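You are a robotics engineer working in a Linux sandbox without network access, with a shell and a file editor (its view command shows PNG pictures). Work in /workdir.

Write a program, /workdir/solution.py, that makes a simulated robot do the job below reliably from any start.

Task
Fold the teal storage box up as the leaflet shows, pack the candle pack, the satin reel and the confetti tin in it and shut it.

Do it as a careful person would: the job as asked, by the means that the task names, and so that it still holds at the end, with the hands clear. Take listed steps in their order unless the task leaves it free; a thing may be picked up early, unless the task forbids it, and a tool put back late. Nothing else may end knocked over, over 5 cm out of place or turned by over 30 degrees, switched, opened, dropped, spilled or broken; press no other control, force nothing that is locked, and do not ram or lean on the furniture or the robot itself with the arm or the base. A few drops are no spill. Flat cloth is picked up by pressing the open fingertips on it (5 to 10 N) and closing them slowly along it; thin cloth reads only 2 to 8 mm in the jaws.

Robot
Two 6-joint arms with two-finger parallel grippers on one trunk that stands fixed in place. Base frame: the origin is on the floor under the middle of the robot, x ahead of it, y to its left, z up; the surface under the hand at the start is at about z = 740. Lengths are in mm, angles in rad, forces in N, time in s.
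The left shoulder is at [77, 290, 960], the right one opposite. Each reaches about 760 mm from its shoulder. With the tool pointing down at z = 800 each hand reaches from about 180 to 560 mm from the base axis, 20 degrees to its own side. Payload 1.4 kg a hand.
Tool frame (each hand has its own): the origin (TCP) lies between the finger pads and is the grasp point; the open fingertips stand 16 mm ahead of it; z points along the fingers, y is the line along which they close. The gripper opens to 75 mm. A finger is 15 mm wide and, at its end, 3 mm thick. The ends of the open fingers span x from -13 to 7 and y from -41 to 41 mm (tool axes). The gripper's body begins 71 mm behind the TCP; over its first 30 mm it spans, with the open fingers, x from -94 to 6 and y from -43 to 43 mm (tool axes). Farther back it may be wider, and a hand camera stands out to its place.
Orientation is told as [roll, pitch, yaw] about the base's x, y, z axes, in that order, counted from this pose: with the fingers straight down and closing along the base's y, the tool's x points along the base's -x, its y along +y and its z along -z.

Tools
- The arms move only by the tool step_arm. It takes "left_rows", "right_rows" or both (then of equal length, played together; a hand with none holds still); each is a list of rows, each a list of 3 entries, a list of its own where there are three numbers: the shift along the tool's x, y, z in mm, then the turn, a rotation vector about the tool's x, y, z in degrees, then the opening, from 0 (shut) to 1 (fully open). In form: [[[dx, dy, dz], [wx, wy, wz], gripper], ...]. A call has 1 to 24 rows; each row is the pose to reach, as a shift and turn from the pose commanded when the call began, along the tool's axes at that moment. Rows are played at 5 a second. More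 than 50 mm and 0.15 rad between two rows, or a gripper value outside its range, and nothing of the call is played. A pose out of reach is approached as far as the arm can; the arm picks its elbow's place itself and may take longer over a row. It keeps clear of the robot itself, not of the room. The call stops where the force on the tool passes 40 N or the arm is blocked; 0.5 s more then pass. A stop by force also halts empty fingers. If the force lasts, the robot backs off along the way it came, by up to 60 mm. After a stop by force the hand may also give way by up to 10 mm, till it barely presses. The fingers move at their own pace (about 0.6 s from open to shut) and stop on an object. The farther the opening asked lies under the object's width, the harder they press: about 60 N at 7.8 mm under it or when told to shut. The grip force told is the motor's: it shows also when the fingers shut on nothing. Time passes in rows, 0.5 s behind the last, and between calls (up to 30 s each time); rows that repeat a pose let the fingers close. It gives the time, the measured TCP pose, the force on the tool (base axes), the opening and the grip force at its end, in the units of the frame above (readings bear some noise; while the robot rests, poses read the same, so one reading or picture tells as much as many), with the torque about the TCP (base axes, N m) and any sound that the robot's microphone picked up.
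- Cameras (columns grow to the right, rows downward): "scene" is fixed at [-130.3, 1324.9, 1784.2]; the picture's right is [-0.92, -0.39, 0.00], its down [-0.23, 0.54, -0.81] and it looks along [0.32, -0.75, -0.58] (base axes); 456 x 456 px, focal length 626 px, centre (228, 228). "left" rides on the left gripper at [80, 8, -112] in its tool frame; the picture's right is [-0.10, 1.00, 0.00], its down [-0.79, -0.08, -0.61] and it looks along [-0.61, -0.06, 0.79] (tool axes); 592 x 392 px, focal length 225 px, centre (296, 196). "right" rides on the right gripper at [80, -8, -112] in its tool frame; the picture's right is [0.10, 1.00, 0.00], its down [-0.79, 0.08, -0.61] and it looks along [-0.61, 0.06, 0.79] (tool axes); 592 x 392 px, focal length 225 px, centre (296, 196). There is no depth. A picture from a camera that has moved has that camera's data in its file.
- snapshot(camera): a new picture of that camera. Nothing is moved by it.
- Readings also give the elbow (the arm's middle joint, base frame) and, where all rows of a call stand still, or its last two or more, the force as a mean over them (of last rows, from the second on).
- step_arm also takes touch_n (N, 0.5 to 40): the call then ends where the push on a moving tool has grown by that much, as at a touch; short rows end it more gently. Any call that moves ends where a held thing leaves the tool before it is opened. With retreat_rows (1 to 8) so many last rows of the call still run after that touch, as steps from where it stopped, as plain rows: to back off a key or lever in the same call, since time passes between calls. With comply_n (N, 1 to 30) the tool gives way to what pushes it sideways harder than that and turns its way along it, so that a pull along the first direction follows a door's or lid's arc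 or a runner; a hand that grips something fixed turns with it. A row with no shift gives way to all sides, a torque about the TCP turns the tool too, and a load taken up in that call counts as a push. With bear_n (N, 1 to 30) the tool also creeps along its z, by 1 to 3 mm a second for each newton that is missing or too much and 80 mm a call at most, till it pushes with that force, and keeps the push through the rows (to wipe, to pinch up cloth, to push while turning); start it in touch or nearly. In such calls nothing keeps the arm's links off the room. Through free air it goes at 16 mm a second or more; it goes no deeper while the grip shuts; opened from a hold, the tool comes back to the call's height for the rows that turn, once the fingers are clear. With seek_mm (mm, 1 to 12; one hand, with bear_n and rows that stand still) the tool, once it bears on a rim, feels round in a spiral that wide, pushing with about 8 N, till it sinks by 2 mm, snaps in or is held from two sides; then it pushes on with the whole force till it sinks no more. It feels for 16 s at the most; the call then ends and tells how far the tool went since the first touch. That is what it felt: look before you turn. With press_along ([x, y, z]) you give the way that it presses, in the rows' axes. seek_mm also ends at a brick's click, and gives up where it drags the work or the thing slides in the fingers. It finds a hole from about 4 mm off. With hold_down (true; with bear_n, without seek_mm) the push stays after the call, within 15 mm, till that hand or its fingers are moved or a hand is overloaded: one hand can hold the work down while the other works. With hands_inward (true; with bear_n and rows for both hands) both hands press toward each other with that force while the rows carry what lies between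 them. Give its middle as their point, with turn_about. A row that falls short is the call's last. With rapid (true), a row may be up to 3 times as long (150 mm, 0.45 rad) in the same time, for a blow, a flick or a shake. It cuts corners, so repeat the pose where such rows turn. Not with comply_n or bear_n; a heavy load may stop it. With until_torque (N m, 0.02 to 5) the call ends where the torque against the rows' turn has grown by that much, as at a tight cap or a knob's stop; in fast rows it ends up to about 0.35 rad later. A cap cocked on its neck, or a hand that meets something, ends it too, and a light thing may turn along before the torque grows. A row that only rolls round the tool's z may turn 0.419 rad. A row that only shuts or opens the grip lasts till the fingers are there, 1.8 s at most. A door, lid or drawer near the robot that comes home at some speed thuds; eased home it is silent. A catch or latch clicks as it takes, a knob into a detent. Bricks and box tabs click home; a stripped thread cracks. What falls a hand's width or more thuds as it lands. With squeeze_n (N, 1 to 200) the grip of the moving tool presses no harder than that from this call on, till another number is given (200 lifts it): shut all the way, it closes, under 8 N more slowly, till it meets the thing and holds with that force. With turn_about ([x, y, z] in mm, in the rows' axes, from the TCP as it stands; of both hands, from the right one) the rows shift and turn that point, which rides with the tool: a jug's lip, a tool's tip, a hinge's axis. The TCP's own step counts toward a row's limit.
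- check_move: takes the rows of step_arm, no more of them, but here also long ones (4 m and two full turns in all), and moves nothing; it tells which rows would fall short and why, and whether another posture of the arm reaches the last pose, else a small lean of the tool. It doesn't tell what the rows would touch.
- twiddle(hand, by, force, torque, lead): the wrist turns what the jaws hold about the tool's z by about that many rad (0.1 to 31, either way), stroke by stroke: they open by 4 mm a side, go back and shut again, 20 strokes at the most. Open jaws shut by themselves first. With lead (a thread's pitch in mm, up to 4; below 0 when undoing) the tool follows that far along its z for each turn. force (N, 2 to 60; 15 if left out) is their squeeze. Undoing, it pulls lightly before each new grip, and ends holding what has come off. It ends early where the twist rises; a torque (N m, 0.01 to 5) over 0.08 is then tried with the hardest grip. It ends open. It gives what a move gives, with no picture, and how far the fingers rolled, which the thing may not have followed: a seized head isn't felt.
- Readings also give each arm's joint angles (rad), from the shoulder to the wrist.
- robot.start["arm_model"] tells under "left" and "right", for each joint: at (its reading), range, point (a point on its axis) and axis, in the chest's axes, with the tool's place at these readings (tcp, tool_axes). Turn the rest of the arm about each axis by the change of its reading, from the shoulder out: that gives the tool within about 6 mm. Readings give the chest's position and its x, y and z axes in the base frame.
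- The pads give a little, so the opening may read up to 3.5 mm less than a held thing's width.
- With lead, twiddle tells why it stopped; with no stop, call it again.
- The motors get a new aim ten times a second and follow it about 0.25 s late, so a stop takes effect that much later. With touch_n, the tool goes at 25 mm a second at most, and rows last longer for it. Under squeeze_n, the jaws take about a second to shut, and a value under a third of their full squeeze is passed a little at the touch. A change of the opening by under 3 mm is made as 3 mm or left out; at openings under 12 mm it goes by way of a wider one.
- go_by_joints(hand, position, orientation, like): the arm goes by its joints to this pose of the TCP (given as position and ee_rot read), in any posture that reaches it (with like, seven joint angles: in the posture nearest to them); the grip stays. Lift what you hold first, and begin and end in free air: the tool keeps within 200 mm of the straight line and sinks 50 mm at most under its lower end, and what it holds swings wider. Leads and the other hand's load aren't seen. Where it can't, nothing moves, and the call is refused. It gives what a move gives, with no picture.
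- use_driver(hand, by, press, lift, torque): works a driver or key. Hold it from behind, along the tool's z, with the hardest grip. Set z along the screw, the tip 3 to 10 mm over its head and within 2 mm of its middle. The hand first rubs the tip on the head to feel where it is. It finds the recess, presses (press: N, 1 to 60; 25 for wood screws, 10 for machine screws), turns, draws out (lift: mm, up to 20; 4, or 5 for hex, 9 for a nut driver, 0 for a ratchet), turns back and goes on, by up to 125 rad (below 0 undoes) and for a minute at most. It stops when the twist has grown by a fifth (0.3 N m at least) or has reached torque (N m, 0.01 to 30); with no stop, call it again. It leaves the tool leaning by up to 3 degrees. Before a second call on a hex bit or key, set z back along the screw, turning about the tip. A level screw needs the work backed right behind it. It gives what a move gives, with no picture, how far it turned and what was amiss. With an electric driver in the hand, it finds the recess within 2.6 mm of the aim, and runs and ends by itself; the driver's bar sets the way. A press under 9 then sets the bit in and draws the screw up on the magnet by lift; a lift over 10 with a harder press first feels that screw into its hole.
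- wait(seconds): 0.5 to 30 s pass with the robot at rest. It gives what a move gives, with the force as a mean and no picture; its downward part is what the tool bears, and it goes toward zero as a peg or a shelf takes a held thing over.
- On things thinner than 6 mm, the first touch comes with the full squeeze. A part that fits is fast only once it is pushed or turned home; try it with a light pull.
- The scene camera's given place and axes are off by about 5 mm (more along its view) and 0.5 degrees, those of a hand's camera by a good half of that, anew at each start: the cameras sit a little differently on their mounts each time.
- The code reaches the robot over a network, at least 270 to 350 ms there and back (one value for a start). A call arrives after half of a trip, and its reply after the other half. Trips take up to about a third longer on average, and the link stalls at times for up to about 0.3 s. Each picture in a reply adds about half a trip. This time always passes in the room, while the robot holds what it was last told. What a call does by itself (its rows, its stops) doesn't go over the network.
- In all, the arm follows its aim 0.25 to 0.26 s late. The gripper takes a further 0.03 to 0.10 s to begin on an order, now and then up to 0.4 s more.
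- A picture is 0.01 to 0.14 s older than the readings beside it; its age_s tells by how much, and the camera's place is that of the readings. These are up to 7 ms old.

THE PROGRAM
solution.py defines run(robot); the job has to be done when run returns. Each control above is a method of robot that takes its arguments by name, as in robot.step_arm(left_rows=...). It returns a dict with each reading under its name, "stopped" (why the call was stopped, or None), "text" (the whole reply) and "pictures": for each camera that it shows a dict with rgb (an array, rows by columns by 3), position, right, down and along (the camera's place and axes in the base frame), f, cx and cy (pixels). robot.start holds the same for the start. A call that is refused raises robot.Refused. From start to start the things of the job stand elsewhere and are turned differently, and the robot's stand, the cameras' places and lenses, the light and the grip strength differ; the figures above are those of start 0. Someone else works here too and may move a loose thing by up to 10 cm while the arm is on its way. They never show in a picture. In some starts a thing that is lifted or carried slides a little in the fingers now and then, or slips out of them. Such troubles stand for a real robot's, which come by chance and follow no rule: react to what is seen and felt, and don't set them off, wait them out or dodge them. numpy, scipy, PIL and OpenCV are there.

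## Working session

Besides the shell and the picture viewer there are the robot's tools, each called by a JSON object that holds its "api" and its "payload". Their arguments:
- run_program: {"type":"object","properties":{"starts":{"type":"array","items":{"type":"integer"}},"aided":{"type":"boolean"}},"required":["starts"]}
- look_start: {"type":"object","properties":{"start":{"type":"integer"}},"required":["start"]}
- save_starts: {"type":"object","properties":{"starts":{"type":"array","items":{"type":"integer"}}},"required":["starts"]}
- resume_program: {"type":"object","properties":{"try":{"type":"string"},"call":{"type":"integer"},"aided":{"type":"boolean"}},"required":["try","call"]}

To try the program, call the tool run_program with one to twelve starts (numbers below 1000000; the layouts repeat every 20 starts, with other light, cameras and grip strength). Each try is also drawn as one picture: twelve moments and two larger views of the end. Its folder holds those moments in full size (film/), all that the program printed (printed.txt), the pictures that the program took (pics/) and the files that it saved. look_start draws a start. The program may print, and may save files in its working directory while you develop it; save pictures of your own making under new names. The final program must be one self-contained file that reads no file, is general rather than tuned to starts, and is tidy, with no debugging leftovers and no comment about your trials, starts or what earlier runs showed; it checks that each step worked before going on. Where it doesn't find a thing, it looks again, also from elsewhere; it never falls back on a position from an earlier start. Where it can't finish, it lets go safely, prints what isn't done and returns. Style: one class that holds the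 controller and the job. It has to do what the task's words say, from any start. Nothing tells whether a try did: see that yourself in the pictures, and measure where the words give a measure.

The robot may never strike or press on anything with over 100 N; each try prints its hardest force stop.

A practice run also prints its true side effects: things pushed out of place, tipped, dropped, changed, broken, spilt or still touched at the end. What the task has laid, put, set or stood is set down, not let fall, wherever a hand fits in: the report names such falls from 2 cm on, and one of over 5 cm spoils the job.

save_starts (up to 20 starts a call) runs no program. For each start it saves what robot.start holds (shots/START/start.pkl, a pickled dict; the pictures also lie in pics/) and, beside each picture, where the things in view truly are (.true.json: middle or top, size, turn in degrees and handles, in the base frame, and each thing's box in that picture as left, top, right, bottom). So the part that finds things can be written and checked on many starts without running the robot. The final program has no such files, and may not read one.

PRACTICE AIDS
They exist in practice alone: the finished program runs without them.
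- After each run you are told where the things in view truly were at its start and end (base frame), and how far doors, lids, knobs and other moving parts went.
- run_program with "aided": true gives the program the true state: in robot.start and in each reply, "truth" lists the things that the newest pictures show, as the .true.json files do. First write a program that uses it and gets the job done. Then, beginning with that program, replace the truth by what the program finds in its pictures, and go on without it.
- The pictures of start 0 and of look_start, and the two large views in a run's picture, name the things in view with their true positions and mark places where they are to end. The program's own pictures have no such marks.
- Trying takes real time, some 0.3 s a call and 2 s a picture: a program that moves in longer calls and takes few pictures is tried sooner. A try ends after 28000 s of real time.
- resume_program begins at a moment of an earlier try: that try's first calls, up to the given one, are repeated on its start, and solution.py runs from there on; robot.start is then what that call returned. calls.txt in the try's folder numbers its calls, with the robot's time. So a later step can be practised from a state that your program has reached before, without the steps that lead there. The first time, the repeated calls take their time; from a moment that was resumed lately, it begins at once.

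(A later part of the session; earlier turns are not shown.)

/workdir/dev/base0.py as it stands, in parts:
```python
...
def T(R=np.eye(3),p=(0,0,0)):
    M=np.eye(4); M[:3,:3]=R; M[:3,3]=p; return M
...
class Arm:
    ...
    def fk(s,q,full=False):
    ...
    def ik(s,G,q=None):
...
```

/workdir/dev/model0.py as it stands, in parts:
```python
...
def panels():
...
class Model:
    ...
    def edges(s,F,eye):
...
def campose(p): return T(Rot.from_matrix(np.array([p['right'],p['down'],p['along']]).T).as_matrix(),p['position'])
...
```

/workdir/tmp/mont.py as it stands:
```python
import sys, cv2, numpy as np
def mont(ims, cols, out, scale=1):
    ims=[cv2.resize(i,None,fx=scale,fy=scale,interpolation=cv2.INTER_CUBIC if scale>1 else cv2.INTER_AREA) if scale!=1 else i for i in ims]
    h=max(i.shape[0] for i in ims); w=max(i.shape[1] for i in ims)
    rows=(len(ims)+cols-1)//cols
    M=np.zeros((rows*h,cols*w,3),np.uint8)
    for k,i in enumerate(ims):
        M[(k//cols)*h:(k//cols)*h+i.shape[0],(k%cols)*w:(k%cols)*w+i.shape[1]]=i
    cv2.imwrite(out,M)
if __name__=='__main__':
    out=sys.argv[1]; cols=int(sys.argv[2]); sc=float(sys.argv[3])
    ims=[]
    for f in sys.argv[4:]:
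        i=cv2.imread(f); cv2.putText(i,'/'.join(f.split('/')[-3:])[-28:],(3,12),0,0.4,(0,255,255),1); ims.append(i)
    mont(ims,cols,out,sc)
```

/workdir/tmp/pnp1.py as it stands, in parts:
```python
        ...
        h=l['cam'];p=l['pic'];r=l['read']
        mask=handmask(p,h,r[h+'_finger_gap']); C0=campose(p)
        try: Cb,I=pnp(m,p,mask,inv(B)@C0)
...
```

```bash
cd /workdir; cat > tmp/kin2.py <<'E'
import sys; sys.path[:0]=['tmp','dev']
from model0 import *
np.set_printoptions(precision=2,suppress=True,linewidth=200)
for s in(2,3):
    st,log=pickle.load(open(f'runs/004_start{s}/log.pkl','rb')); h='right'; a=Arm(st,h); E=[];Tq=[];S=[]; qp=a.at
    for l in log[28:54]:
        r=l['read']; q=np.array(r[h+'_joint angles'])[J]; M,Jm,P,A=a.fk(q,True); qc,_=a.ik(l['cmd'][h],q)
        Tq.append(Jm.T@np.r_[r[h+'_contact_force'],np.array(r[h+'_torque'])*1000]/1000); E.append(q-qc); S.append(np.sign(qc-qp)); qp=qc
    E=np.array(E);Tq=np.array(Tq);S=np.array(S)
    for j in range(6):
        c=np.polyfit(E[:,j],Tq[:,j],1); print(s,j,c,(np.polyval(c,E[:,j])-Tq[:,j]).std().round(2),np.sort(E[S[:,j]>0,j]*1000).round().astype(int),np.sort(E[S[:,j]<0,j]*1000).round().astype(int))
E
python3 tmp/kin2.py
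```

```text
2 0 [39.43  0.12] 0.4 [-6 -6 -5 -5 -4 -4 -4 -3 -3 -3 -3 -2 -1] [-1  0  0  2  2  3  3  4  4  5  5  6  6]
2 1 [-8.6   0.13] 0.6 [-23 -21 -21 -20 -18 -18 -17 -15 -14 -14 -14 -12 -12 -11] [-17  13  15  15  15  17  17  18  19  19  19  22]
2 2 [74.42 -0.01] 0.7 [-17 -15 -14 -10 -10  -9  -5  -5  -4  -4  -1  -1   0] [-7  2  5  7 10 13 15 17 18 20 23 24 24]
2 3 [-53.32   0.13] 0.78 [-16 -15 -15 -15 -14 -10 -10  -6  -6  -4  -3  -3] [-6 -3  0  3  3  3  4  7  8  8  9 14 14 16]
2 4 [ 0.52 -0.04] 0.14 [-13 -11 -11 -10 -10  -9  -9  -8  -8  -7  -6  -6  -6  -5] [ 2  3  5  6  6  6  6  7  7  7 10 15]
2 5 [7.84 0.03] 0.09 [-11 -11 -10  -9  -6  -6  -5  -4  -4  -3] [2 3 3 3 4 5 5 5 5 5 6 7 7 8 8 8]
3 0 [18.76  0.03] 0.34 [-7 -7 -6 -6 -5 -5 -4 -4 -3 -3 -3 -3 -3] [1 2 3 4 4 4 4 5 6 7 7 9 9]
3 1 [-14.75   0.13] 0.65 [-27 -22 -21 -17 -17 -16 -15 -14 -13 -13 -12  -9  -8   0] [-17   8  13  16  17  17  19  19  20  21  21  26]
3 2 [76.65 -0.  ] 0.96 [-17 -16 -12 -11 -11 -10 -10  -9  -6  -5  -3  -1   3] [-8 -4 -2  8  8 10 11 12 21 21 22 25 26]
3 3 [-33.22   0.07] 1.06 [-24 -22 -21 -21 -20 -12 -11  -9  -7  -6  -3  -3] [-15  -6   5   7   7   8   9   9   9   9  10  13  16  18]
3 4 [-1.14 -0.03] 0.14 [-17 -17 -16 -14 -13 -12 -11 -11 -11 -10  -9  -9  -8  -8] [-8  8  8  9 10 10 10 11 12 12 16 18]
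3 5 [3.86 0.02] 0.13 [-12 -11 -10  -9  -8  -8  -7  -7  -3  -2] [ 6  7  8  8  8  9 10 10 10 10 10 11 13 14 14 14]
```

```bash
cd /workdir; python3 - <<'E'
import sys; sys.path[:0]=['tmp','dev']
from model0 import *
np.set_printoptions(precision=0,suppress=True,linewidth=200)
st=pickle.load(open('shots/0/start.pkl','rb')); p=st['pictures']['scene']; Cm=campose(p)
def bp(x,y,ax,val):
    d=Cm[:3,:3]@np.array([(x/3-228)/p['f'],(y/3-228)/p['f'],1]); return Cm[:3,3]+d*(val-Cm[ax,3])/d[ax]
print('arm base',bp(993,915,1,300),bp(1160,520,1,-300))
z=bp(993,915,1,300)[2]
for q in[(797,990),(1143,1092),(1088,440)]: print(bp(*q,2,z))
print('bottom',bp(795,1050,1,bp(797,990,2,z)[1]))
print('table edge',bp(530,1365,2,740),bp(920,660,2,740),'leaflet foot',bp(252,833,2,740),bp(455,578,2,740),'top',bp(42,543,1,bp(252,833,2,740)[1]),'mat',bp(343,870,2,740),bp(695,975,2,740))
for s in (2,3):
  st,log=pickle.load(open(f'runs/004_start{s}/log.pkl','rb'))
  for l in log:
    if "robot's body" in l['read']['text']: print(l['pic']['position'],l['read']['left_position'],l['read']['left_joint angles'])
E
```

```text
arm base [ 63. 300. 844.] [  65. -300.  850.]
[168. 429. 844.]
[-74. 427. 844.]
[ 169. -445.  844.]
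bottom [168. 429. 784.]
table edge [241. 707. 740.] [ 248. -136.  740.] leaflet foot [696. 338. 740.] [733. -88. 740.] top [856. 338. 992.] mat [599. 348. 740.] [280. 346. 740.]
[159. 253. 870.] [290.3, 241.5, 831.1] [0.047, -0.342, 0.0, 2.89, -0.086, 1.365, 0.321]
[142. 236. 872.] [265.0, 193.3, 827.3] [0.618, -0.302, 0.0, 2.815, 0.047, 1.82, 0.216]
[152. 208. 874.] [281.0, 175.3, 838.9] [0.255, -0.307, 0.0, 2.908, -0.209, 1.299, 0.501]
[159. 255. 870.] [289.7, 242.5, 829.3] [0.045, -0.332, 0.0, 2.887, -0.084, 1.367, 0.309]
[149. 239. 874.] [271.3, 194.1, 827.5] [0.588, -0.279, 0.0, 2.798, 0.037, 1.792, 0.178]
[156. 205. 874.] [285.1, 173.5, 837.6] [0.272, -0.278, 0.0, 2.892, -0.218, 1.326, 0.511]
```

```bash
mkdir -p /workdir/parts && cd /workdir && cat > parts/00_head.py <<'E'
"""Fold the teal mailer box, pack the three goods in it and shut it.

Lengths are in mm. A hand's pose is that of the point midway between its fingertips. The box frame has
its origin under the middle of the base, x to the right, y toward the lid and z up.
"""
import cv2
import numpy as np
from scipy.spatial.transform import Rotation


class BoxPacker:
    """The controller and the job."""

    HANDS = ("left", "right")
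    JOINTS = [0, 1, 3, 4, 5, 6]
    FINGERS_DOWN = np.diag([-1.0, 1.0, -1.0])
    TIP = 16.0
    FULL_GAP = 75.0
    TABLE = 740.0
    CARD = 2.8
    # Cross-sections of a finger: place along it, reach of its sloping back, thickness.
    FINGER = ((0, -5, 1.8), (-29, -24, 6.8), (-68, -50, 24), (-82, -62, 25))
    # How far friction lets each joint trail its command (rad); refined while moving.
    STICTION = (0.005, 0.017, 0.016, 0.012, 0.010, 0.008)

    # The estimated state: per arm its mounting, joint zeros, camera mount and a local remainder,
    # then the pose of the box and its crease angles.
    ARM_STATE = {"left": slice(0, 24), "right": slice(24, 48)}
    BOX_STATE = slice(48, 54)
    CREASE_STATE = 53
    ARM_SIGMA = [10, 10, 6, .006, .015, .003, .015, .015, .015, .05, .05, .06,
                 3, 3, 4, .005, .005, .005, 1, 1, 1, .003, .003, .003]

    def __init__(self, robot):
        self.robot = robot
        self.reading = robot.start
        self.build_arms(robot.start)
        self.build_blank()
        self.state = np.zeros(self.CREASE_STATE + len(self.panels))
        self.cov = np.diag(np.square(self.ARM_SIGMA * 2 + [0] * (len(self.state) - 48))).astype(float)
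        self.gap = {h: self.FULL_GAP for h in self.HANDS}
        self.commanded = {h: self.read_pose(h) for h in self.HANDS}
        self.aim = {h: self.joints(h) for h in self.HANDS}
        self.drag = {h: np.zeros(6) for h in self.HANDS}
        self.stiction = {h: np.array(self.STICTION) for h in self.HANDS}
        self.seen_at = {h: self.joints(h) for h in self.HANDS}
        self.sounds = []

E
cat > parts/10_geom.py <<'E'
    # ------------------------------------------------------------------ geometry

    @staticmethod
    def rot(vector):
        return cv2.Rodrigues(np.array(vector, float))[0]

    @staticmethod
    def rotvec(matrix):
        return Rotation.from_matrix(matrix[:3, :3]).as_rotvec()

    @staticmethod
    def frame(axes=np.eye(3), origin=(0, 0, 0)):
        pose = np.eye(4)
        pose[:3, :3], pose[:3, 3] = axes, origin
        return pose

    def inverse(self, pose):
        return self.frame(pose[:3, :3].T, -pose[:3, :3].T @ pose[:3, 3])

    def about(self, vector, point):
        axes = self.rot(vector)
        return self.frame(axes, point - axes @ point)

    def shift(self, x=0.0, y=0.0, z=0.0):
        return self.frame(origin=(x, y, z))

    @staticmethod
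    def apply(pose, points):
        return np.asarray(points, float) @ pose[:3, :3].T + pose[:3, 3]

    def twist(self, start, end):
        """Shift and turn, in the outer axes, that take one pose to another."""
        return np.r_[end[:3, 3] - start[:3, 3], self.rotvec(end[:3, :3] @ start[:3, :3].T)]

    def between(self, start, end, part):
        step = self.twist(start, end) * part
        return self.frame(self.rot(step[3:]) @ start[:3, :3], start[:3, 3] + step[:3])

    def grip(self, point, facing, lean=0.0, toward=None):
        """Hand pose at a point: the camera looks toward the compass angle `facing`, and the fingers
        are swung from straight down by `lean` toward the compass angle `toward` (degrees)."""
        way = np.radians(facing if toward is None else toward)
        swing = self.rot(np.radians(lean) * np.array([np.sin(way), -np.cos(way), 0]))
        return self.frame(swing @ self.rot([0, 0, np.radians(facing)]) @ self.FINGERS_DOWN, point)

E
cat > parts/20_arm.py <<'E'
    # ------------------------------------------------------------------ arms

    def build_arms(self, start):
        self.chain, self.mount = {}, {}
        chest = self.frame(np.array(start["chest axes"]).T, start["chest position"])
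        for hand in self.HANDS:
            model = start["arm_model"][hand]
            axes = np.array(model["axis"])[self.JOINTS] @ chest[:3, :3].T
            tool = Rotation.from_matrix(chest[:3, :3] @ np.array(model["tool_axes"]).T).as_matrix()
            self.chain[hand] = {
                "at": np.array(model["at"])[self.JOINTS],
                "range": np.array(model["range"])[self.JOINTS],
                "points": self.apply(chest, model["point"])[self.JOINTS],
                "axes": axes / np.linalg.norm(axes, axis=1, keepdims=True),
                "tip": self.frame(tool, self.apply(chest, model["tcp"])) @ self.shift(z=self.TIP)}
            self.mount[hand] = self.inverse(self.read_pose(hand)) @ self.told_camera(start["pictures"][hand])

    def read_pose(self, hand):
        axes = Rotation.from_euler("xyz", self.reading[hand + "_ee_rot"]).as_matrix() @ self.FINGERS_DOWN
        return self.frame(axes, self.reading[hand + "_position"]) @ self.shift(z=self.TIP)

    def links(self, hand, joints):
        """The hand's pose as the motors tell it, and the points and axes of the joints."""
        chain, pose = self.chain[hand], np.eye(4)
        points, axes = np.empty((6, 3)), np.empty((6, 3))
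        for i in range(6):
            points[i], axes[i] = self.apply(pose, chain["points"][i]), pose[:3, :3] @ chain["axes"][i]
            pose = pose @ self.about(chain["axes"][i] * (joints[i] - chain["at"][i]), chain["points"][i])
        return pose @ chain["tip"], points, axes

    def solve_joints(self, hand, goal, joints, margin=0.0):
        """Joint angles for a pose as the motors tell it, and how far they miss it."""
        weights = np.array([1, 1, 1, 200, 200, 200.0])
        low, high = self.chain[hand]["range"].T
        for _ in range(25):
            pose, points, axes = self.links(hand, joints)
            error = self.twist(pose, goal) * weights
            if np.linalg.norm(error) < 0.05:
                break
            jac = np.vstack([np.cross(axes, pose[:3, 3] - points).T, axes.T]) * weights[:, None]
            step = np.linalg.solve(jac.T @ jac + 20 * np.eye(6), jac.T @ error)
            joints = np.clip(joints + step * min(1, 0.5 / np.abs(step).max()), low + margin, high - margin)
        return joints, np.linalg.norm(error)

    def joints(self, hand):
        told = np.array(self.reading[hand + "_joint angles"])[self.JOINTS]
        return self.solve_joints(hand, self.read_pose(hand), told)[0]

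    def true_pose(self, hand, joints, errors=None):
        """Where the hand truly is at these joint readings, by the arm's estimated errors."""
        errors = self.state[self.ARM_STATE[hand]] if errors is None else errors
        pose = self.about(errors[3:6], self.chain[hand]["points"][0]) @ self.links(hand, joints + errors[6:12])[0]
        return self.frame(self.rot(errors[21:24]) @ pose[:3, :3], pose[:3, 3] + errors[:3] + errors[18:21])

    def reach(self, hand, pose, joints=None):
        """Joint readings that truly put the hand at a pose of the box frame, and the miss."""
        errors, pose = self.state[self.ARM_STATE[hand]], self.box() @ pose
        pose = self.frame(self.rot(-errors[21:24]) @ pose[:3, :3], pose[:3, 3] - errors[:3] - errors[18:21])
        pose = self.about(-errors[3:6], self.chain[hand]["points"][0]) @ pose
        joints = self.aim[hand] if joints is None else joints
        joints, miss = self.solve_joints(hand, pose, joints + errors[6:12], margin=-0.15)
        low, high = self.chain[hand]["range"].T
        allowed = np.clip(joints - errors[6:12], low + 0.03, high - 0.03)
        return allowed, miss + 200 * np.abs(allowed + errors[6:12] - joints).sum()

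    def where(self, hand):
        """The hand's present pose in the box frame."""
        return self.inverse(self.box()) @ self.true_pose(hand, self.joints(hand))

    def aimed(self, hand):
        """The pose in the box frame that the hand was last sent to."""
        return self.inverse(self.box()) @ self.true_pose(hand, self.aim[hand])

    def play(self, tracks, **options):
        """Play lists of (joint angles, finger gap), leading each joint by its friction."""
        count = len(next(iter(tracks.values())))
        for first in range(0, count, 24):
            rows = {}
            for hand, track in tracks.items():
                origin = self.inverse(self.commanded[hand] @ self.shift(z=-self.TIP))
                rows[hand + "_rows"] = []
                for joints, gap in track[first:first + 24]:
                    self.drag[hand] = np.clip(self.drag[hand] + (joints - self.aim[hand]) / 0.002, -1, 1)
                    self.aim[hand], self.gap[hand] = joints, gap
                    self.commanded[hand] = self.links(hand, joints + self.drag[hand] * self.stiction[hand])[0]
                    step = origin @ self.commanded[hand] @ self.shift(z=-self.TIP)
                    rows[hand + "_rows"].append([step[:3, 3].tolist(), np.degrees(self.rotvec(step)).tolist(),
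                                                 float(np.clip(gap / self.FULL_GAP, 0, 1))])
            self.step(rows, options)

    def step(self, rows, options):
        self.reading = self.robot.step_arm(**rows, **options)

    def move(self, speed=60.0, dwell=0, options=None, **paths):
        """Lead one or both hands through poses of the box frame, each alone or as (pose, finger gap)."""
        paths = {h: p if isinstance(p, list) else [p] for h, p in paths.items()}
        last = {h: (self.aimed(h), self.gap[h], self.aim[h]) for h in paths}
        tracks = {h: [] for h in paths}
        for leg in zip(*paths.values()):
            goals = {h: w if isinstance(w, tuple) else (w, last[h][1]) for h, w in zip(paths, leg)}
            count = 1
            for hand, (pose, gap) in goals.items():
                step = self.twist(last[hand][0], pose)
                length = max(np.linalg.norm(step[:3]), abs(gap - last[hand][1]) / 2)
                turn = np.linalg.norm(step[3:])
                count = max(count, int(np.ceil(max(5 * length / speed, turn / min(0.11, speed / 500)))))
            for hand, (pose, gap) in goals.items():
                start, start_gap, joints = last[hand]
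                for part in np.arange(1, count + 1) / count:
                    joints, miss = self.reach(hand, self.between(start, pose, part), joints)
                    if miss > 3:
                        raise RuntimeError(f"the {hand} hand cannot reach {pose[:3, 3].round()}")
                    tracks[hand].append((joints, start_gap + part * (gap - start_gap)))
                last[hand] = (pose, gap, joints)
        self.play({h: t + t[-1:] * dwell for h, t in tracks.items()}, **(options or {}))

    def settle(self, hand, tolerance=0.8, tries=3):
        """Nudge the joints that friction has left off their aim."""
        for _ in range(tries):
            if np.linalg.norm(self.twist(self.where(hand), self.aimed(hand))[:3]) < tolerance:
                return
            short = self.aim[hand] - self.joints(hand)
            self.drag[hand] = np.where(np.abs(short) > 0.0012, np.sign(short), 0.5 * self.drag[hand])
            self.play({hand: [(self.aim[hand], self.gap[hand])]})

E
cat > parts/30_blank.py <<'E'
    # ------------------------------------------------------------------ the blank

    def build_blank(self):
        """Panels as (parent, outward direction, distance of the crease, outline), and points on their edges."""
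        def mirrored(outline):
            return [(-x, y) for x, y in outline[::-1]]

        def whole(half):
            return half + mirrored(half)

        def arc(x, y, radius, start, end):
            return [(x + radius * np.cos(a), y + radius * np.sin(a)) for a in np.radians(np.linspace(start, end, 5))]

        ear = [(90, 59.8), (141, 59.8), (145, 63.8), (145, 100), (119, 114.2), (90, 116)]
        self.panels = {
            "base": (None, None, None, whole([(93.5, -56.5), (93.5, 56.5)])),
            "front": ("base", (0, -1), 56.5, whole(arc(0, -117.3, 11, 90, 0) + [(90, -117.3), (90, -56.5)])),
            "back": ("base", (0, 1), 56.5, whole([(90, 56.5), (90, 117.7)])),
            "lid": ("back", (0, 1), 117.7, whole([(82, 117.7), (82, 228)])),
            "tuck": ("lid", (0, 1), 228, whole([(78.6, 228)] + arc(58, 263.6, 20.6, 0, 90)))}
        sides = {
            "front ear": ("front", 90, [(x, -y) for x, y in ear[::-1]]),
            "back ear": ("back", 90, ear),
            "outer": ("base", 93.5, [(93.5, -58), (154.5, -58), (154.5, 58), (93.5, 58)]),
            "top": ("outer", 154.5, [(154.5, -54.5), (161.3, -54.3), (161.3, 54.3), (154.5, 54.5)]),
            "inner": ("top", 161.3, [(161.3, -54.3), (223.2, -51), (223.2, 51), (161.3, 54.3)]),
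            "wing": ("lid", 82, [(82, 120.5), (92, 122.7), (105, 129.2), (118, 141.3), (129, 155.6),
                                 (136.6, 169), (136.6, 204), (82, 223)])}
        for side, sign in (("right ", 1), ("left ", -1)):
            for name, (parent, crease, outline) in sides.items():
                self.panels[side + name] = (side + parent if parent in sides else parent, (sign, 0), crease,
                                            outline if sign > 0 else mirrored(outline))
        self.index = {name: i for i, name in enumerate(self.panels)}
        self.carried = np.eye(len(self.panels), dtype=bool)
        self.plan = np.full((900, 1000), -1, np.int8)
        self.hinge_axes, self.hinge_points = np.zeros((2, len(self.panels), 3))
        for i, (parent, outward, crease, outline) in enumerate(self.panels.values()):
            cv2.fillPoly(self.plan, [np.round((np.array(outline) + (250, 140)) * 32).astype(np.int32)], i, shift=4)
            if parent:
                self.carried[i] |= self.carried[self.index[parent]]
                self.hinge_axes[i, :2], self.hinge_points[i, :2] = (outward[1], -outward[0]), np.multiply(outward, crease)
        loops = [(i, panel[3], False) for i, panel in enumerate(self.panels.values())]
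        for x in (-87.6, 87.6):
            for y in (-30, 30):
                loops.append((0, [(x - 2.4, y - 11.7), (x - 2.4, y + 11.7), (x + 2.4, y + 11.7), (x + 2.4, y - 11.7)], True))
        rim = []
        for owner, outline, is_slot in loops:
            for start, end in zip(np.array(outline), np.roll(outline, -1, axis=0)):
                length = np.linalg.norm(end - start)
                count = int(length / 4)
                for part in (np.arange(count) + 0.5) / max(count, 1):
                    point, normal = start + part * (end - start), (end - start)[::-1] * (1, -1) / length
                    beyond = -1 if is_slot else self.panel_at(point + 0.8 * normal)
                    if beyond < owner:
                        rim.append([*point, *normal, owner, beyond])
        rim = np.array(rim)
        self.rim_points, self.rim_normals = rim[:, :2], rim[:, 2:4]
        self.rim_owner, self.rim_beyond = rim[:, 4].astype(int), rim[:, 5].astype(int)

    def panel_at(self, points):
        columns = np.clip(np.round((points[..., 0] + 250) * 2), 0, 999).astype(int)
        rows = np.clip(np.round((points[..., 1] + 140) * 2), 0, 899).astype(int)
        return self.plan[rows, columns]

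    def box(self, state=None):
        place = (self.state if state is None else state)[self.BOX_STATE]
        return self.frame(self.rot([place[3], place[4], 0]) @ self.rot([0, 0, place[5]]), place[:3])

    def angle(self, name):
        return np.degrees(self.state[self.CREASE_STATE + self.index[name]])

    def panel_frames(self, state=None):
        """For each panel, the move from the flat blank's middle plane to its place in the box frame."""
        angles = (self.state if state is None else state)[self.CREASE_STATE:]
        frames = [self.shift(z=self.CARD / 2)]
        for i, panel in list(enumerate(self.panels.values()))[1:]:
            frames.append(frames[self.index[panel[0]]] @ self.about(self.hinge_axes[i] * angles[i], self.hinge_points[i]))
        return np.array(frames)

    def visible_rim(self, frames, eye):
        """Edge points that show from an eye: their numbers, places, outward normals and tangents."""
        axes = frames[self.rim_owner, :3, :3]
        points = np.einsum("nij,nj->ni", axes[:, :, :2], self.rim_points) + frames[self.rim_owner, :3, 3]
        normals = np.einsum("nij,nj->ni", axes[:, :, :2], self.rim_normals)
        tangents = np.cross(axes[:, :, 2], normals)
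        views = (eye - points) / np.linalg.norm(eye - points, axis=1, keepdims=True)
        facing = (views * axes[:, :, 2]).sum(1)
        across = np.cross(tangents, views)
        across *= (np.sign((across * normals).sum(1)) / (np.linalg.norm(across, axis=1) + 1e-9))[:, None]
        onward = np.einsum("nij,nj->ni", frames[self.rim_beyond, :3, :2], self.rim_normals)
        cut = self.rim_beyond < 0
        shown = (np.abs(facing) > 0.12) & (cut | ((onward * across).sum(1) < -0.1))
        points = points + np.where(cut[:, None], axes[:, :, 2] * np.sign(facing)[:, None], across) * self.CARD / 2
        for i, frame in enumerate(frames):
            local_eye, local = (eye - frame[:3, 3]) @ frame[:3, :3], (points - frame[:3, 3]) @ frame[:3, :3]
            behind = np.flatnonzero(shown & (local[:, 2] * local_eye[2] < 0) & (self.rim_owner != i) & (self.rim_beyond != i))
            hits = local_eye + (local[behind] - local_eye) * (local_eye[2] / (local_eye[2] - local[behind, 2:]))
            shown[behind[self.panel_at(hits) == i]] = False
        return np.flatnonzero(shown), points[shown], across[shown], tangents[shown]

E
cat > parts/40_see.py <<'E'
    # ------------------------------------------------------------------ seeing

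    def told_camera(self, picture):
        axes = np.array([picture["right"], picture["down"], picture["along"]]).T
        return self.frame(Rotation.from_matrix(axes).as_matrix(), picture["position"])

    def lens(self, hand, errors=None):
        """The camera's true pose on its hand."""
        errors = self.state[self.ARM_STATE[hand]] if errors is None else errors
        mount = self.mount[hand]
        return self.frame(self.rot(errors[15:18]) @ mount[:3, :3], mount[:3, 3] + errors[12:15])

    def camera(self, view, errors=None):
        return self.true_pose(view["hand"], view["joints"], errors) @ self.lens(view["hand"], errors)

    @staticmethod
    def project(view, points):
        return points[..., :2] / np.maximum(points[..., 2:], 1.0) * view["f"] + (view["cx"] - 0.5, view["cy"] - 0.5)

    def hand_solids(self, gap, margin=0.0):
        """Corner points of convex solids that make up a hand, in its own frame."""
        solids = []
        for sign in (-1, 1):
            for pair in zip(self.FINGER, self.FINGER[1:]):
                solids.append([(x, sign * y, z + margin * (z == 0)) for z, back, thick in pair
                               for x in (back - margin, 6.5 + margin) for y in (gap / 2 - margin, gap / 2 + thick + margin)])
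        solids.append([(x, y, z) for x in (-94, 6.5 + margin) for y in (-45 - margin, 45 + margin) for z in (-76 + margin, -100)])
        solids.append([(x, y, z) for x in (-78, -10) for y in (-34, 34) for z in (-100, -230)])
        return np.array(solids, float)

    def take_view(self, hand, picture=None):
        """A hand camera's picture with its tealness and a mask of where the hands hide the scene."""
        view = dict(picture or self.robot.snapshot(camera=hand)["pictures"][hand], hand=hand)
        told = self.told_camera(view) @ self.inverse(self.mount[hand])
        view["joints"] = self.solve_joints(hand, told, self.joints(hand))[0]
        red, green, blue = cv2.split(cv2.GaussianBlur(view["rgb"].astype(np.float32), (0, 0), 0.7))
        view["teal"] = np.minimum((green + blue) / 2, green * 1.04) - red
        view["purity"] = view["teal"] / (green + 12) * (blue < 1.25 * green + 4)
        view["hidden"] = np.zeros(red.shape, np.float32)
        to_camera = self.inverse(self.camera(view))
        for other in self.HANDS:
            pose = self.inverse(self.lens(hand)) if other == hand else to_camera @ self.true_pose(other, self.joints(other))
            for solid in self.apply(pose, self.hand_solids(self.reading[other + "_finger_gap"], 2.5)):
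                if solid[:, 2].max() > 20 and (other == hand or solid[:, 2].min() > 5):
                    corners = self.project(view, solid[solid[:, 2] > 5])
                    cv2.fillConvexPoly(view["hidden"], cv2.convexHull(corners.round().astype(np.int32)), 1.0)
        view["hidden"][int(1.6 * view["cy"]):, int(0.45 * view["cx"]):int(1.55 * view["cx"])] = 1
        return view

    def edge_model(self, view, state):
        """The edge points that a view should show in a state, with their pixels and outward directions."""
        frames = self.panel_frames(state)
        eye = self.inverse(self.box(state)) @ self.camera(view, state[self.ARM_STATE[view["hand"]]])
        numbers, points, across, tangents = self.visible_rim(frames, eye[:3, 3])
        to_camera = self.inverse(eye)
        local = self.apply(to_camera, points)
        pixels = self.project(view, local)
        keep = (local[:, 2] > 25) & (np.abs(pixels - (view["cx"], view["cy"])) < (view["cx"] - 3, view["cy"] - 3)).all(1)
        keep[keep] = view["hidden"][pixels[keep, 1].astype(int), pixels[keep, 0].astype(int)] == 0
        pixels, local = pixels[keep], local[keep]
        normals = (self.project(view, local + tangents[keep] @ eye[:3, :3]) - pixels)[:, ::-1] * (1, -1)
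        normals /= np.linalg.norm(normals, axis=1, keepdims=True) + 1e-9
        outward = ((self.project(view, local + across[keep] @ eye[:3, :3]) - pixels) * normals).sum(1)
        return {"numbers": numbers[keep], "points": points[keep], "local": local, "pixels": pixels,
                "normals": normals * np.sign(outward)[:, None], "scale": np.abs(outward), "frames": frames, "eye": eye}

    @staticmethod
    def find_edges(view, model, windows):
        """Along each normal, the offset of the likeliest step down from teal, and whether there is one."""
        count = len(model["pixels"])
        if not count:
            return np.zeros(0), np.zeros(0, bool)
        windows = np.broadcast_to(windows, count)[:, None]
        half = np.ceil(windows.max()) + 2.5
        offsets = np.arange(-half, half + 0.1, 0.5)
        grid = (model["pixels"][:, None] + model["normals"][:, None] * offsets[:, None]).astype(np.float32)
        teal, purity, hidden = (cv2.remap(view[key], grid, None, cv2.INTER_LINEAR, borderValue=border)
                                for key, border in (("teal", 0), ("purity", 0), ("hidden", 1)))
        offsets, slope = offsets[4:-4], teal[:, 2:-6] - teal[:, 6:-2]
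        drop = (teal[:, 1:-7] - np.minimum(teal[:, 6:-2], teal[:, 7:-1])) / np.maximum(teal[:, 1:-7], 18)
        valid = (purity[:, :-8] > 0.22) & (hidden[:, :-8] + hidden[:, 8:] == 0) & (drop > 0.35) & (np.abs(offsets) <= windows)
        valid[:, 1:-1] &= (slope[:, 1:-1] >= slope[:, 2:]) & (slope[:, 1:-1] >= slope[:, :-2])
        merit = valid * np.minimum(drop, 0.7) * np.exp(-0.8 * (offsets / windows) ** 2)
        best, rows = np.clip(merit.argmax(1), 1, len(offsets) - 2), np.arange(count)
        before, at, after = slope[rows, best - 1], slope[rows, best], slope[rows, best + 1]
        return offsets[best] + 0.25 * np.clip((before - after) / (before - 2 * at + after + 1e-6), -1, 1), merit[rows, best] > 0

    def edge_jacobian(self, view, state, model):
        """How each edge point moves along its normal in the picture with each part of the state."""
        local, normals, arm = model["local"], model["normals"], self.ARM_STATE[view["hand"]]
        pull = np.c_[normals, -(normals * local[:, :2]).sum(1) / local[:, 2]] * view["f"] / local[:, 2:]
        camera, box = self.camera(view, state[arm]), self.box(state)
        if "twists" not in view:
            view["twists"] = np.array([self.twist(camera, self.camera(view, state[arm] + step)) / 1e-5
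                                       for step in np.eye(24) * 1e-5]).T
        jac = np.zeros((len(local), len(state)))
        in_room, in_box = pull @ camera[:3, :3].T, pull @ model["eye"][:3, :3].T
        jac[:, arm] = -np.c_[in_room, np.cross(local @ camera[:3, :3].T, in_room)] @ view["twists"]
        jac[:, self.BOX_STATE] = np.c_[in_room, np.cross(model["points"] @ box[:3, :3].T, in_room)]
        for i, frame in list(enumerate(model["frames"]))[1:]:
            moved = self.carried[self.rim_owner[model["numbers"]], i]
            lever = model["points"][moved] - self.apply(frame, self.hinge_points[i])
            jac[moved, self.CREASE_STATE + i] = np.cross(lever, in_box[moved]) @ frame[:3, :3] @ self.hinge_axes[i]
        return jac

    def fit(self, views, state, widths=(24, 16, 10, 6, 4, 3, 2, 2)):
        """Pull a state onto the edges seen, held by the present estimate; gives it and its covariance."""
        cov = self.cov
        for width in widths:
            parts = []
            for view in views:
                model = self.edge_model(view, state)
                jac = self.edge_jacobian(view, state, model)
                slack = 1.2 + 0.6 * model["scale"]
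                windows = np.maximum(np.minimum(2.5 * np.sqrt(((jac @ self.cov) * jac).sum(1)) + slack, width), slack)
                offsets, found = self.find_edges(view, model, windows)
                parts.append(np.c_[jac, offsets, windows, np.hypot(1.0, 1.2 * model["scale"])][found])
            parts = np.vstack(parts)
            jac, (offsets, windows, sigmas) = parts[:, :-3], parts[:, -3:].T
            offsets = offsets + jac @ (state - self.state)
            change = state - self.state
            for spread in (1.0, 0.6, 0.4, 0.4):
                weights = 1 / (1 + ((offsets - jac @ change) / (spread * windows)) ** 2) ** 2 / (sigmas ** 2 + (windows / 5) ** 2)
                cov = np.linalg.solve(np.eye(len(state)) + self.cov @ (jac.T * weights) @ jac, self.cov)
                change = cov @ (jac.T * weights) @ offsets
            state = self.state + change
        return state, (cov + cov.T) / 2

    def support(self, view, state=None, panels=None, slack=1.5):
        """How many of the edge points due in a view are found there, and how many are due."""
        model = self.edge_model(view, self.state if state is None else state)
        found = self.find_edges(view, model, slack + 0.5 * model["scale"])[1]
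        if panels:
            found = found[np.isin(self.rim_owner[model["numbers"]], [self.index[p] for p in panels])]
        return int(found.sum()), len(found)

    def age(self, view):
        """The local part of an arm's error fades as the arm moves on."""
        hand = view["hand"]
        kept = 0.9 * np.exp(-np.linalg.norm(view["joints"] - self.seen_at[hand]) / 0.3)
        local = np.arange(self.ARM_STATE[hand].stop - 6, self.ARM_STATE[hand].stop)
        self.state[local] *= kept
        self.cov[local] *= kept
        self.cov[:, local] *= kept
        self.cov[local, local] += (1 - kept ** 2) * np.square(self.ARM_SIGMA[-6:])
        self.seen_at[hand] = view["joints"]

    def expect(self, name, degrees, spread):
        """Start a crease's estimate afresh."""
        i = self.CREASE_STATE + self.index[name]
        self.cov[i], self.cov[:, i] = 0, 0
        self.state[i], self.cov[i, i] = np.radians(degrees), np.radians(spread) ** 2

    def disturb(self, slide, lift=0.0):
        """Allow that the box has slid or tipped by about so many mm."""
        self.cov[self.BOX_STATE, self.BOX_STATE] += np.diag(np.square([slide, slide, lift, lift / 80, lift / 80, slide / 120]))

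    def look(self, *hands):
        views = [self.take_view(hand) for hand in hands]
        for view in views:
            self.age(view)
        self.state, self.cov = self.fit(views, self.state)
        return views

    def overhead(self, view, image, height, cell):
        """An image laid out on a level plane, rows along x from 100 and columns along y from -500."""
        x, y = np.meshgrid(np.arange(100, 800, cell), np.arange(-500, 600, cell), indexing="ij")
        local = self.apply(self.inverse(self.camera(view)), np.stack([x, y, np.full(x.shape, height)], -1))
        return cv2.remap(image, self.project(view, local).astype(np.float32), None, cv2.INTER_LINEAR) * (local[..., 2] > 20)

    def locate_blank(self, view):
        """Search the table for the flat blank's outline and fit it; tells whether it is there."""
        cell, size = 5.0, 125
        vote = np.where(view["purity"] > 0.25, 1, -1).astype(np.float32) * (1 - view["hidden"])
        table = np.pad(self.overhead(view, vote, self.TABLE + self.CARD, cell), size // 2).astype(np.float32)
        x, y = (np.indices((size, size)) - size // 2) * cell
        best = (-np.inf,)
        for yaw in np.radians(np.arange(-270, 90, 4)):
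            shape = self.panel_at(np.stack([x * np.cos(yaw) + y * np.sin(yaw), y * np.cos(yaw) - x * np.sin(yaw)], -1)) >= 0
            shape = shape.astype(np.float32)
            merit = cv2.matchTemplate(table, 2 * shape - cv2.dilate(shape, np.ones((7, 7))), cv2.TM_CCORR)
            _, top, _, (column, row) = cv2.minMaxLoc(merit)
            best = max(best, (top, 100 + row * cell, -500 + column * cell, yaw))
        self.state[self.BOX_STATE] = (best[1], best[2], self.TABLE, 0, 0, best[3])
        self.disturb(20)
        state, cov = self.fit([view], self.state)
        found, due = self.support(view, state)
        if found < max(80, 0.5 * due):
            return False
        self.state, self.cov = state, cov
        return True

E
cat > dev/harness.py <<'E'

import pickle, base64, time, traceback
np.set_printoptions(precision=1, suppress=True, linewidth=200)
TRUE = {'front':'front wall','back':'back wall','lid':'lid','tuck':'tuck flap'}
for _s in ('left ','right '):
    TRUE.update({_s+'front ear':_s+'front ear',_s+'back ear':_s+'back ear',_s+'outer':_s+'outer wall',_s+'top':_s+'wall top',_s+'inner':_s+'inner wall',_s+'wing':_s+'lid wing'})
def short(n):
    n=n.replace('teal storage box ','')
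    return {'front wall':'F','back wall':'B','front':'F','back':'B','lid':'lid','tuck':'tuck'}.get(n) or ('tuck' if n.split()[0] not in('left','right') else n[0].upper()+{'front ear':'fe','back ear':'be','outer wall':'o','outer':'o','wall top':'t','top':'t','inner wall':'i','inner':'i','lid wing':'w','wing':'w'}[n.split(' ',1)[1]])
STATIC=('robot','reading','plan','panels','index','carried','hinge_axes','hinge_points','rim_points','rim_normals','rim_owner','rim_beyond','logf','states','views','edge_distance')
class Spy:
    def __init__(s,robot,dev): s._r=robot; s._d=dev; s.start=robot.start; s.Refused=robot.Refused
    def __getattr__(s,name):
        def call(**k):
            d=s._d; d.keep()
            r=getattr(s._r,name)(**k); d.calls+=1
            if name=='snapshot':
                d.truth=r.get('truth') or []
            extra=[l for l in r['text'].split('\n') if not l.startswith(('left_','right_','time_s','chest','taken')) and 'joints allow' not in l]
            if extra or r['stopped']: d.log('!!',r['stopped'],extra)
            return r
        return call
class Dev(BoxPacker):
    def __init__(s,robot):
        s.logf=open('log.txt','w'); s.states={}; s.views=[]; s.calls=0; s.truth=robot.start.get('truth') or []
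        if SAVED:
            s.build_blank(); s.__dict__.update(pickle.loads(base64.b64decode(SAVED))); s.reading=s.last_reading
        else: super().__init__(robot)
        s.robot=Spy(robot,s)
    def keep(s):
        s.last_reading={k:v for k,v in s.reading.items() if k not in('pictures','truth')}
        s.states[s.calls]=pickle.dumps({k:v for k,v in s.__dict__.items() if k not in STATIC})
    def log(s,*a): print('[%d]'%s.calls,*a,file=s.logf,flush=True)
    def tr(s):
        o=[]
        for t in s.truth:
            if t['name']=='teal storage box': o.insert(0,'box %d,%d,%d y%d t%d'%(*t['centre'],t['yaw'],t['tilt']))
            elif 'now' in t and abs(t['now'])>=1: o.append('%s=%d'%(short(t['name']),t['now']))
        return ' '.join(o[:1]+sorted(o[1:]))
    def est(s):
        b=s.state[s.BOX_STATE]
        return 'box %.0f,%.0f,%.0f y%.0f '%(b[0],b[1],b[2]+1.4,np.degrees(b[5]))+' '.join(sorted('%s=%.0f'%(short(n),s.angle(n)) for n in list(s.panels)[1:] if abs(s.angle(n))>=1))
    def hs(s,h):
        w=s.where(h)[:3,3]
        return '%s %s off%s F%s g%.1f'%(h[0],w,w-s.aimed(h)[:3,3],np.round(np.array(s.reading[h+'_contact_force'])@s.box()[:3,:3]).astype(int),s.reading[h+'_finger_gap'])
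    def take_view(s,hand,picture=None):
        v=super().take_view(hand,picture); v['call']=s.calls
        s.views.append(dict(call=s.calls,hand=hand,pic={k:v[k] for k in('rgb','position','right','down','along','f','cx','cy')},truth=s.truth))
        return v
    def draw(s,v):
        im=cv2.resize((255*(v['rgb'][...,::-1]/255.)**0.75).astype('u1'),None,fx=2,fy=2,interpolation=cv2.INTER_CUBIC)
        m=s.edge_model(v,s.state); f=s.find_edges(v,m,1.5+.5*m['scale'])[1]
        for p,g in zip(m['pixels'],f): cv2.circle(im,tuple(np.round(p*2+.5).astype(int).tolist()),1,(0,255,255) if g else (0,0,255),-1)
        cv2.imwrite('v%03d.jpg'%v['call'],cv2.rotate(im,cv2.ROTATE_180))
    def look(s,*hands,**k):
        vs=super().look(*hands,**k)
        for v in vs: s.draw(v)
        s.log('look',[(v['hand'][0],*s.support(v)) for v in vs],s.est(),'| TRUE',s.tr())
        return vs
    def peek(s,*hands,tag=''):
        """picture, with the truth taken over"""
        T={}
        vs=[]
        for h in hands:
            if h=='scene':
                r=s.robot.snapshot(camera=h); cv2.imwrite('v%03d.jpg'%s.calls,cv2.resize(r['pictures'][h]['rgb'][...,::-1],None,fx=1.72,fy=1.72,interpolation=cv2.INTER_CUBIC))
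            else: vs.append(s.take_view(h))
            T.update({t['name']:t for t in s.truth})
        s.truth=list(T.values()); names={short(n):n for n in list(s.panels)[1:]}
        for t in s.truth:
            if 'now' in t: s.expect(names[short(t['name'])],t['now'],0.5)
            elif t['name']=='teal storage box':
                b=s.state[s.BOX_STATE]; now=np.array([*t['centre'][:2],np.radians(t['yaw'])])
                if not hasattr(s,'boxoff'): s.boxoff=b[[0,1,5]]-now
                b[[0,1,5]]=now+s.boxoff
        for v in vs: s.draw(v)
        s.log(tag,s.tr(),'|',' | '.join(s.hs(h) for h in hands if h!='scene'))
def run(robot):
    d=Dev(robot)
    try: experiment(d)
    except Exception: d.log(traceback.format_exc()[-900:])
    d.keep(); d.log('end',d.reading['time_s'],'cpu',round(time.process_time()))
    pickle.dump(d.states,open('states.pkl','wb')); pickle.dump(d.views,open('views.pkl','wb'))
E
cat > build.py <<'E'
#!/usr/bin/env python3
"""build.py exp.py [try call]  |  build.py final"""
import sys,glob,pickle,base64
src=''.join(open(f).read() for f in sorted(glob.glob('/workdir/parts/*.py')))
open('/workdir/dev/core.py','w').write(src)
if len(sys.argv)<2: sys.exit()
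if sys.argv[1]=='final':
    src=src.rstrip()+'\n\n\ndef run(robot):\n    BoxPacker(robot).run()\n'
else:
    saved=''
    if len(sys.argv)>2: saved=base64.b64encode(pickle.load(open(glob.glob(f'/workdir/runs/{sys.argv[2]}*')[0]+'/states.pkl','rb'))[int(sys.argv[3])]).decode()
    src+=f'\nSAVED={saved!r}\n'+open('/workdir/dev/harness.py').read()+open(sys.argv[1]).read()
compile(src,'s','exec'); open('/workdir/solution.py','w').write(src)
E
cat > show.py <<'E'
#!/usr/bin/env python3
"""show.py run cols scale calls..."""
import sys,glob,cv2
sys.path.insert(0,'/workdir/tmp')
from mont import mont
d=sorted(glob.glob(f'/workdir/runs/{sys.argv[1]}*'))[-1]; ims=[]
for c in sys.argv[4:]:
    i=cv2.imread(f'{d}/v{int(c):03d}.jpg')
    if i.shape[1]>1000: i=i[150:]
    else: i=cv2.resize(i,(634,634))
    cv2.putText(i,c,(5,35),0,1.2,(0,255,255),2); ims.append(i)
mont(ims,int(sys.argv[2]),'/workdir/tmp/a.png',float(sys.argv[3]))
E
cat > L <<'E'
#!/bin/bash
d=$(ls -d /workdir/runs/${1}* | tail -1); echo $d; cat $d/log.txt
E
chmod +x build.py show.py L; ./build.py; cat > tmp/t1.py <<'E'
import sys,pickle,json,time; sys.path.insert(0,'dev')
from core import *
np.set_printoptions(precision=1,suppress=True,linewidth=200)
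class R: pass
for s in range(20):
    r=R(); r.start=pickle.load(open(f'shots/{s}/start.pkl','rb')); b=BoxPacker(r); t0=time.time()
    v=b.take_view('left',r.start['pictures']['left']); ok=b.locate_blank(v)
    t=json.load(open(f'shots/{s}/pics/000_left.true.json'))['things'][0]; x=b.state[b.BOX_STATE]
    print(s,ok,b.support(v),x[:2]-t['centre'][:2],round(np.degrees(x[5])-t['yaw'],1),r.start['left_position'],r.start['right_position'],round(time.time()-t0,2))
E
python3 tmp/t1.py
```

```text
0 True (422, 484) [-1.2  2.1] -0.1 [307.1, 130.0, 998.4] [376.8, -198.0, 953.2] 0.42
1 True (302, 385) [-4.8 -5.2] -1.6 [298.6, 156.5, 978.6] [305.7, -133.1, 1012.8] 0.41
2 True (332, 430) [  2.7 -12.6] -3.5 [309.1, 122.9, 975.8] [300.4, -143.6, 1017.0] 0.4
3 True (414, 498) [4.2 1.4] -1.3 [291.3, 158.2, 987.9] [310.9, -121.8, 953.5] 0.4
4 True (261, 370) [-6.  -6.3] -1.8 [259.3, 83.0, 1016.0] [308.6, -124.5, 992.8] 0.39
5 True (418, 483) [ 5.3 -2. ] 0.1 [347.4, 184.0, 953.8] [261.7, -461.8, 1000.8] 0.4
6 True (383, 481) [-2.3 -0.1] -1.4 [261.6, 86.3, 1005.9] [306.0, -131.7, 1001.4] 0.42
7 True (319, 412) [2.5 1.3] -1.4 [311.6, 118.6, 953.3] [348.6, -186.9, 953.3] 0.4
8 True (309, 398) [ 4.8 -3.9] -2.4 [305.4, 122.0, 953.5] [345.1, -189.8, 953.1] 0.39
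9 True (358, 440) [-7.1 -2.1] -1.5 [309.7, 125.5, 953.7] [254.6, -470.7, 1009.1] 0.4
10 True (331, 408) [-9.6 -0.6] 0.6 [260.0, 81.8, 1004.7] [345.5, -190.4, 952.9] 0.4
11 True (374, 456) [1.8 2. ] 1.8 [321.1, 90.4, 953.9] [361.7, -159.0, 953.0] 0.41
12 True (401, 469) [-3.4 -2.2] 0.1 [322.9, 96.7, 953.3] [350.6, -181.9, 953.3] 0.4
13 True (347, 411) [-2.5 -4. ] -1.1 [306.7, 131.7, 983.2] [360.0, -161.0, 953.7] 0.4
14 True (322, 456) [-12.8  -0.6] 2.8 [255.5, 94.5, 1010.3] [324.7, -526.2, 953.7] 0.4
15 True (426, 489) [3.  0.1] 2.6 [360.8, 167.2, 953.5] [261.1, -468.6, 990.6] 0.39
16 True (301, 409) [-2.8 -4.7] -1.1 [306.8, 129.5, 953.2] [341.8, -197.4, 977.5] 0.37
17 True (407, 483) [-4.1 -4.1] 2.4 [315.7, 108.0, 954.2] [352.3, -178.0, 953.4] 0.24
18 True (356, 452) [ 2.8 -8.3] -4.0 [305.9, 134.1, 990.7] [309.1, -125.9, 986.2] 0.34
19 True (347, 440) [-9.3  1.9] 1.7 [320.6, 91.8, 954.2] [258.1, -472.1, 1008.7] 0.26
```

```bash
cd /workdir; cat > parts/45_lens.py <<'E'
    def fit_lens(self, view):
        """Refine where the camera sits on its hand from the outline of the open fingers."""
        hand = view["hand"]
        half = self.reading[hand + "_finger_gap"] / 2
        points, tangents, outward = [], [], []
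        for sign in (-1, 1):
            for start, end, count, side in self.FINGER_OUTLINE:
                line = (np.linspace(start, end, count) + (0, half, 0)) * (1, sign, 1)
                points += list(line)
                tangents += [(line[-1] - line[0]) * 0.01] * count
                outward += [np.multiply(side, (1, sign, 1))] * count
        points = np.array(points)
        light = cv2.GaussianBlur(view["rgb"][..., 1].astype(np.float32), (0, 0), 0.7)
        arm = self.ARM_STATE[hand]
        state = self.state
        for width in (14, 10, 6, 4, 2, 2):
            lens = self.lens(hand, state[arm])
            pixels, ahead, beside = (self.project(view, self.apply(self.inverse(lens), points + step))
                                     for step in (0, tangents, outward))
            normals = (ahead - pixels)[:, ::-1] * (1, -1)
            normals *= (np.sign(((beside - pixels) * normals).sum(1)) / np.linalg.norm(normals, axis=1))[:, None]
            offsets = np.arange(-width - 1, width + 1.1, 0.25)
            grid = (pixels[:, None] + normals[:, None] * offsets[:, None]).astype(np.float32)
            profile = cv2.remap(light, grid, None, cv2.INTER_CUBIC)
            rise = profile[:, 8:] - profile[:, :-8]
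            contrast = rise / (profile[:, :-8] + 10)
            contrast[:, 1:-1] *= (rise[:, 1:-1] >= rise[:, 2:]) & (rise[:, 1:-1] >= rise[:, :-2])
            jac = np.zeros((len(points), len(state)))
            for i in range(12, 18):
                nudged = self.inverse(self.lens(hand, state[arm] + np.eye(24)[i] * 1e-4))
                jac[:, arm.start + i] = ((self.project(view, self.apply(nudged, points)) - pixels) * normals).sum(1) / 1e-4
            change = state - self.state
            seen = offsets[5 + contrast[:, 1:-1].argmax(1)] + jac @ change
            for spread in (1.0, 0.5, 0.3):
                weights = (contrast[:, 1:-1].max(1) > 0.12) / (1 + ((seen - jac @ change) / (spread * width)) ** 2) ** 2
                cov = np.linalg.solve(np.eye(len(state)) + self.cov @ (jac.T * weights) @ jac, self.cov)
                change = cov @ (jac.T * weights) @ seen
            state = self.state + change
        self.lens_res = np.where(weights > 0, seen - jac @ change, np.nan)
        if (weights > 0.3).mean() < 0.65:
            return False
        self.state, self.cov = state, (cov + cov.T) / 2
        return True

E
python3 - <<'E'
p='/workdir/parts/00_head.py'; s=open(p).read()
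s=s.replace('''    # How far friction''','''    # Stretches of a finger's outline as its camera sees it: ends, number of samples, outward side.
    FINGER_OUTLINE = (((6.5, 2.3, -3), (6.5, 6.1, -25), 8, (0, 1, 0)), ((6.5, 9, -34), (6.5, 20.5, -60), 8, (0, 1, 0)),
                      ((6.5, 0.2, 0), (6.5, 1.2, 0), 3, (0, 0, 1)), ((-9, 0, -8), (-30, 0, -39), 8, (0, -1, 0)))
    # How far friction''')
open(p,'w').write(s)
E
./build.py; cat > tmp/t2.py <<'E'
import sys,pickle,json,time; sys.path.insert(0,'dev')
from core import *
np.set_printoptions(precision=1,suppress=True,linewidth=200)
class R: pass
res=[];M=[]
for s in range(20):
    r=R(); r.start=pickle.load(open(f'shots/{s}/start.pkl','rb')); b=BoxPacker(r); o=[]
    for h in b.HANDS:
        v=b.take_view(h,r.start['pictures'][h]); ok=b.fit_lens(v); e=b.state[b.ARM_STATE[h]][12:18]*[1,1,1,1e3,1e3,1e3]
        tip=(b.lens(h)@b.inverse(b.mount[h]))[:3,3]
        o+=[ok,e,tip]
        if ok: res.append(b.lens_res); M.append(np.r_[e,tip])
    if s<8: print(s,*o)
print(len(M),np.mean(M,0),np.std(M,0)); print(np.nanmedian(res,0).reshape(2,-1))
E
python3 tmp/t2.py
```

```text
0 False [0. 0. 0. 0. 0. 0.] [-0. -0.  0.] True [ 1.4  1.6 -1.8 -1.5 -1.9 -0.1] [ 1.1  1.8 -2. ]
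1 True [ 0.5 -0.6  0.6  1.6 -2.4 -0.5] [ 0.2 -0.7  0.4] False [0. 0. 0. 0. 0. 0.] [ 0. -0. -0.]
2 True [ 0.9  3.2 -0.4  0.1 -2.  -1.4] [ 0.7  3.3 -0.5] True [-1.7 -0.7 -1.3 -1.8 -3.2  1.4] [-2.1 -0.5 -1.6]
3 True [-2.8  1.8 -1.9  0.1 -3.4 -1. ] [-3.2  1.9 -2.1] True [-0.8  2.4  2.7 -1.5 -2.8 -0.2] [-1.2  2.6  2.5]
4 True [-0.3  2.2  2.9 -0.5 -2.5 -0.7] [-0.6  2.3  2.7] True [ 0.9  1.  -0.8 -2.3 -2.1  0.7] [ 0.6  1.3 -1. ]
5 True [-0.   2.5 -4.2  2.3 -1.4 -2.4] [-0.2  2.3 -4.3] True [-2.9  0.5 -1.4 -1.1 -2.9  0.4] [-3.3  0.6 -1.6]
6 True [-2.4  0.2 -1.8 -0.5 -3.8  0.3] [-2.9  0.2 -2.1] True [ 0.9 -0.1 -3.  -1.6 -1.3  1. ] [ 0.8  0.  -3.1]
7 True [-2.1  0.5  0.8 -0.9 -3.2  0.3] [-2.5  0.5  0.6] True [ 3.7  1.6 -1.  -0.3 -2.2 -1.1] [ 3.5  1.7 -1.2]
36 [ 0.3  0.3 -0.8 -0.4 -2.3  0.  -0.1  0.4 -1. ] [2.6 1.4 2.1 1.4 0.9 0.9 2.7 1.4 2.1]
[[-0.2  0.3  0.3  0.3  0.3  0.5  0.5  0.5  0.  -0.  -0.2 -0.1 -0.2 -0.3 -0.5 -0.5 -0.5 -0.   1.2 -0.2  0.   0.3  0.3  0.3  0.2  0.   0. ]
 [-0.1  0.3  0.5  0.5  0.5  0.5  0.5  0.6  0.1  0.1  0.  -0.1 -0.2 -0.3 -0.5 -0.6  nan  nan  nan -0.2  0.1  0.4  0.5  0.4  0.4  0.2  0.3]]/workdir/tmp/t2.py:14: RuntimeWarning: All-NaN slice encountered
  print(len(M),np.mean(M,0),np.std(M,0)); print(np.nanmedian(res,0).reshape(2,-1))
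```

```bash
cd /workdir; cat > tmp/t3.py <<'E'
import sys,pickle,json,time; sys.path[:0]=['dev','tmp']
from core import *
from mont import mont
class R: pass
ims=[]
for s,h in[(0,'left'),(0,'right'),(1,'right'),(2,'left')]:
    r=R(); r.start=pickle.load(open(f'shots/{s}/start.pkl','rb')); b=BoxPacker(r)
    v=b.take_view(h,r.start['pictures'][h]); ok=b.fit_lens(v); S=4
    im=cv2.resize(v['rgb'][...,::-1],None,fx=S,fy=S,interpolation=cv2.INTER_CUBIC)
    for sign in(-1,1):
        for a,e,c,_ in b.FINGER_OUTLINE:
            for p in b.project(v,b.apply(b.inverse(b.lens(h)),(np.linspace(a,e,c)+(0,37.5,0))*(1,sign,1))): cv2.circle(im,tuple(np.round(p*S+1.5).astype(int).tolist()),1,(0,0,255),-1)
    ims.append(im[150*S:225*S,190*S:400*S])
mont(ims,2,'tmp/a.png')
E
python3 tmp/t3.py
```

```text
(no output)
```

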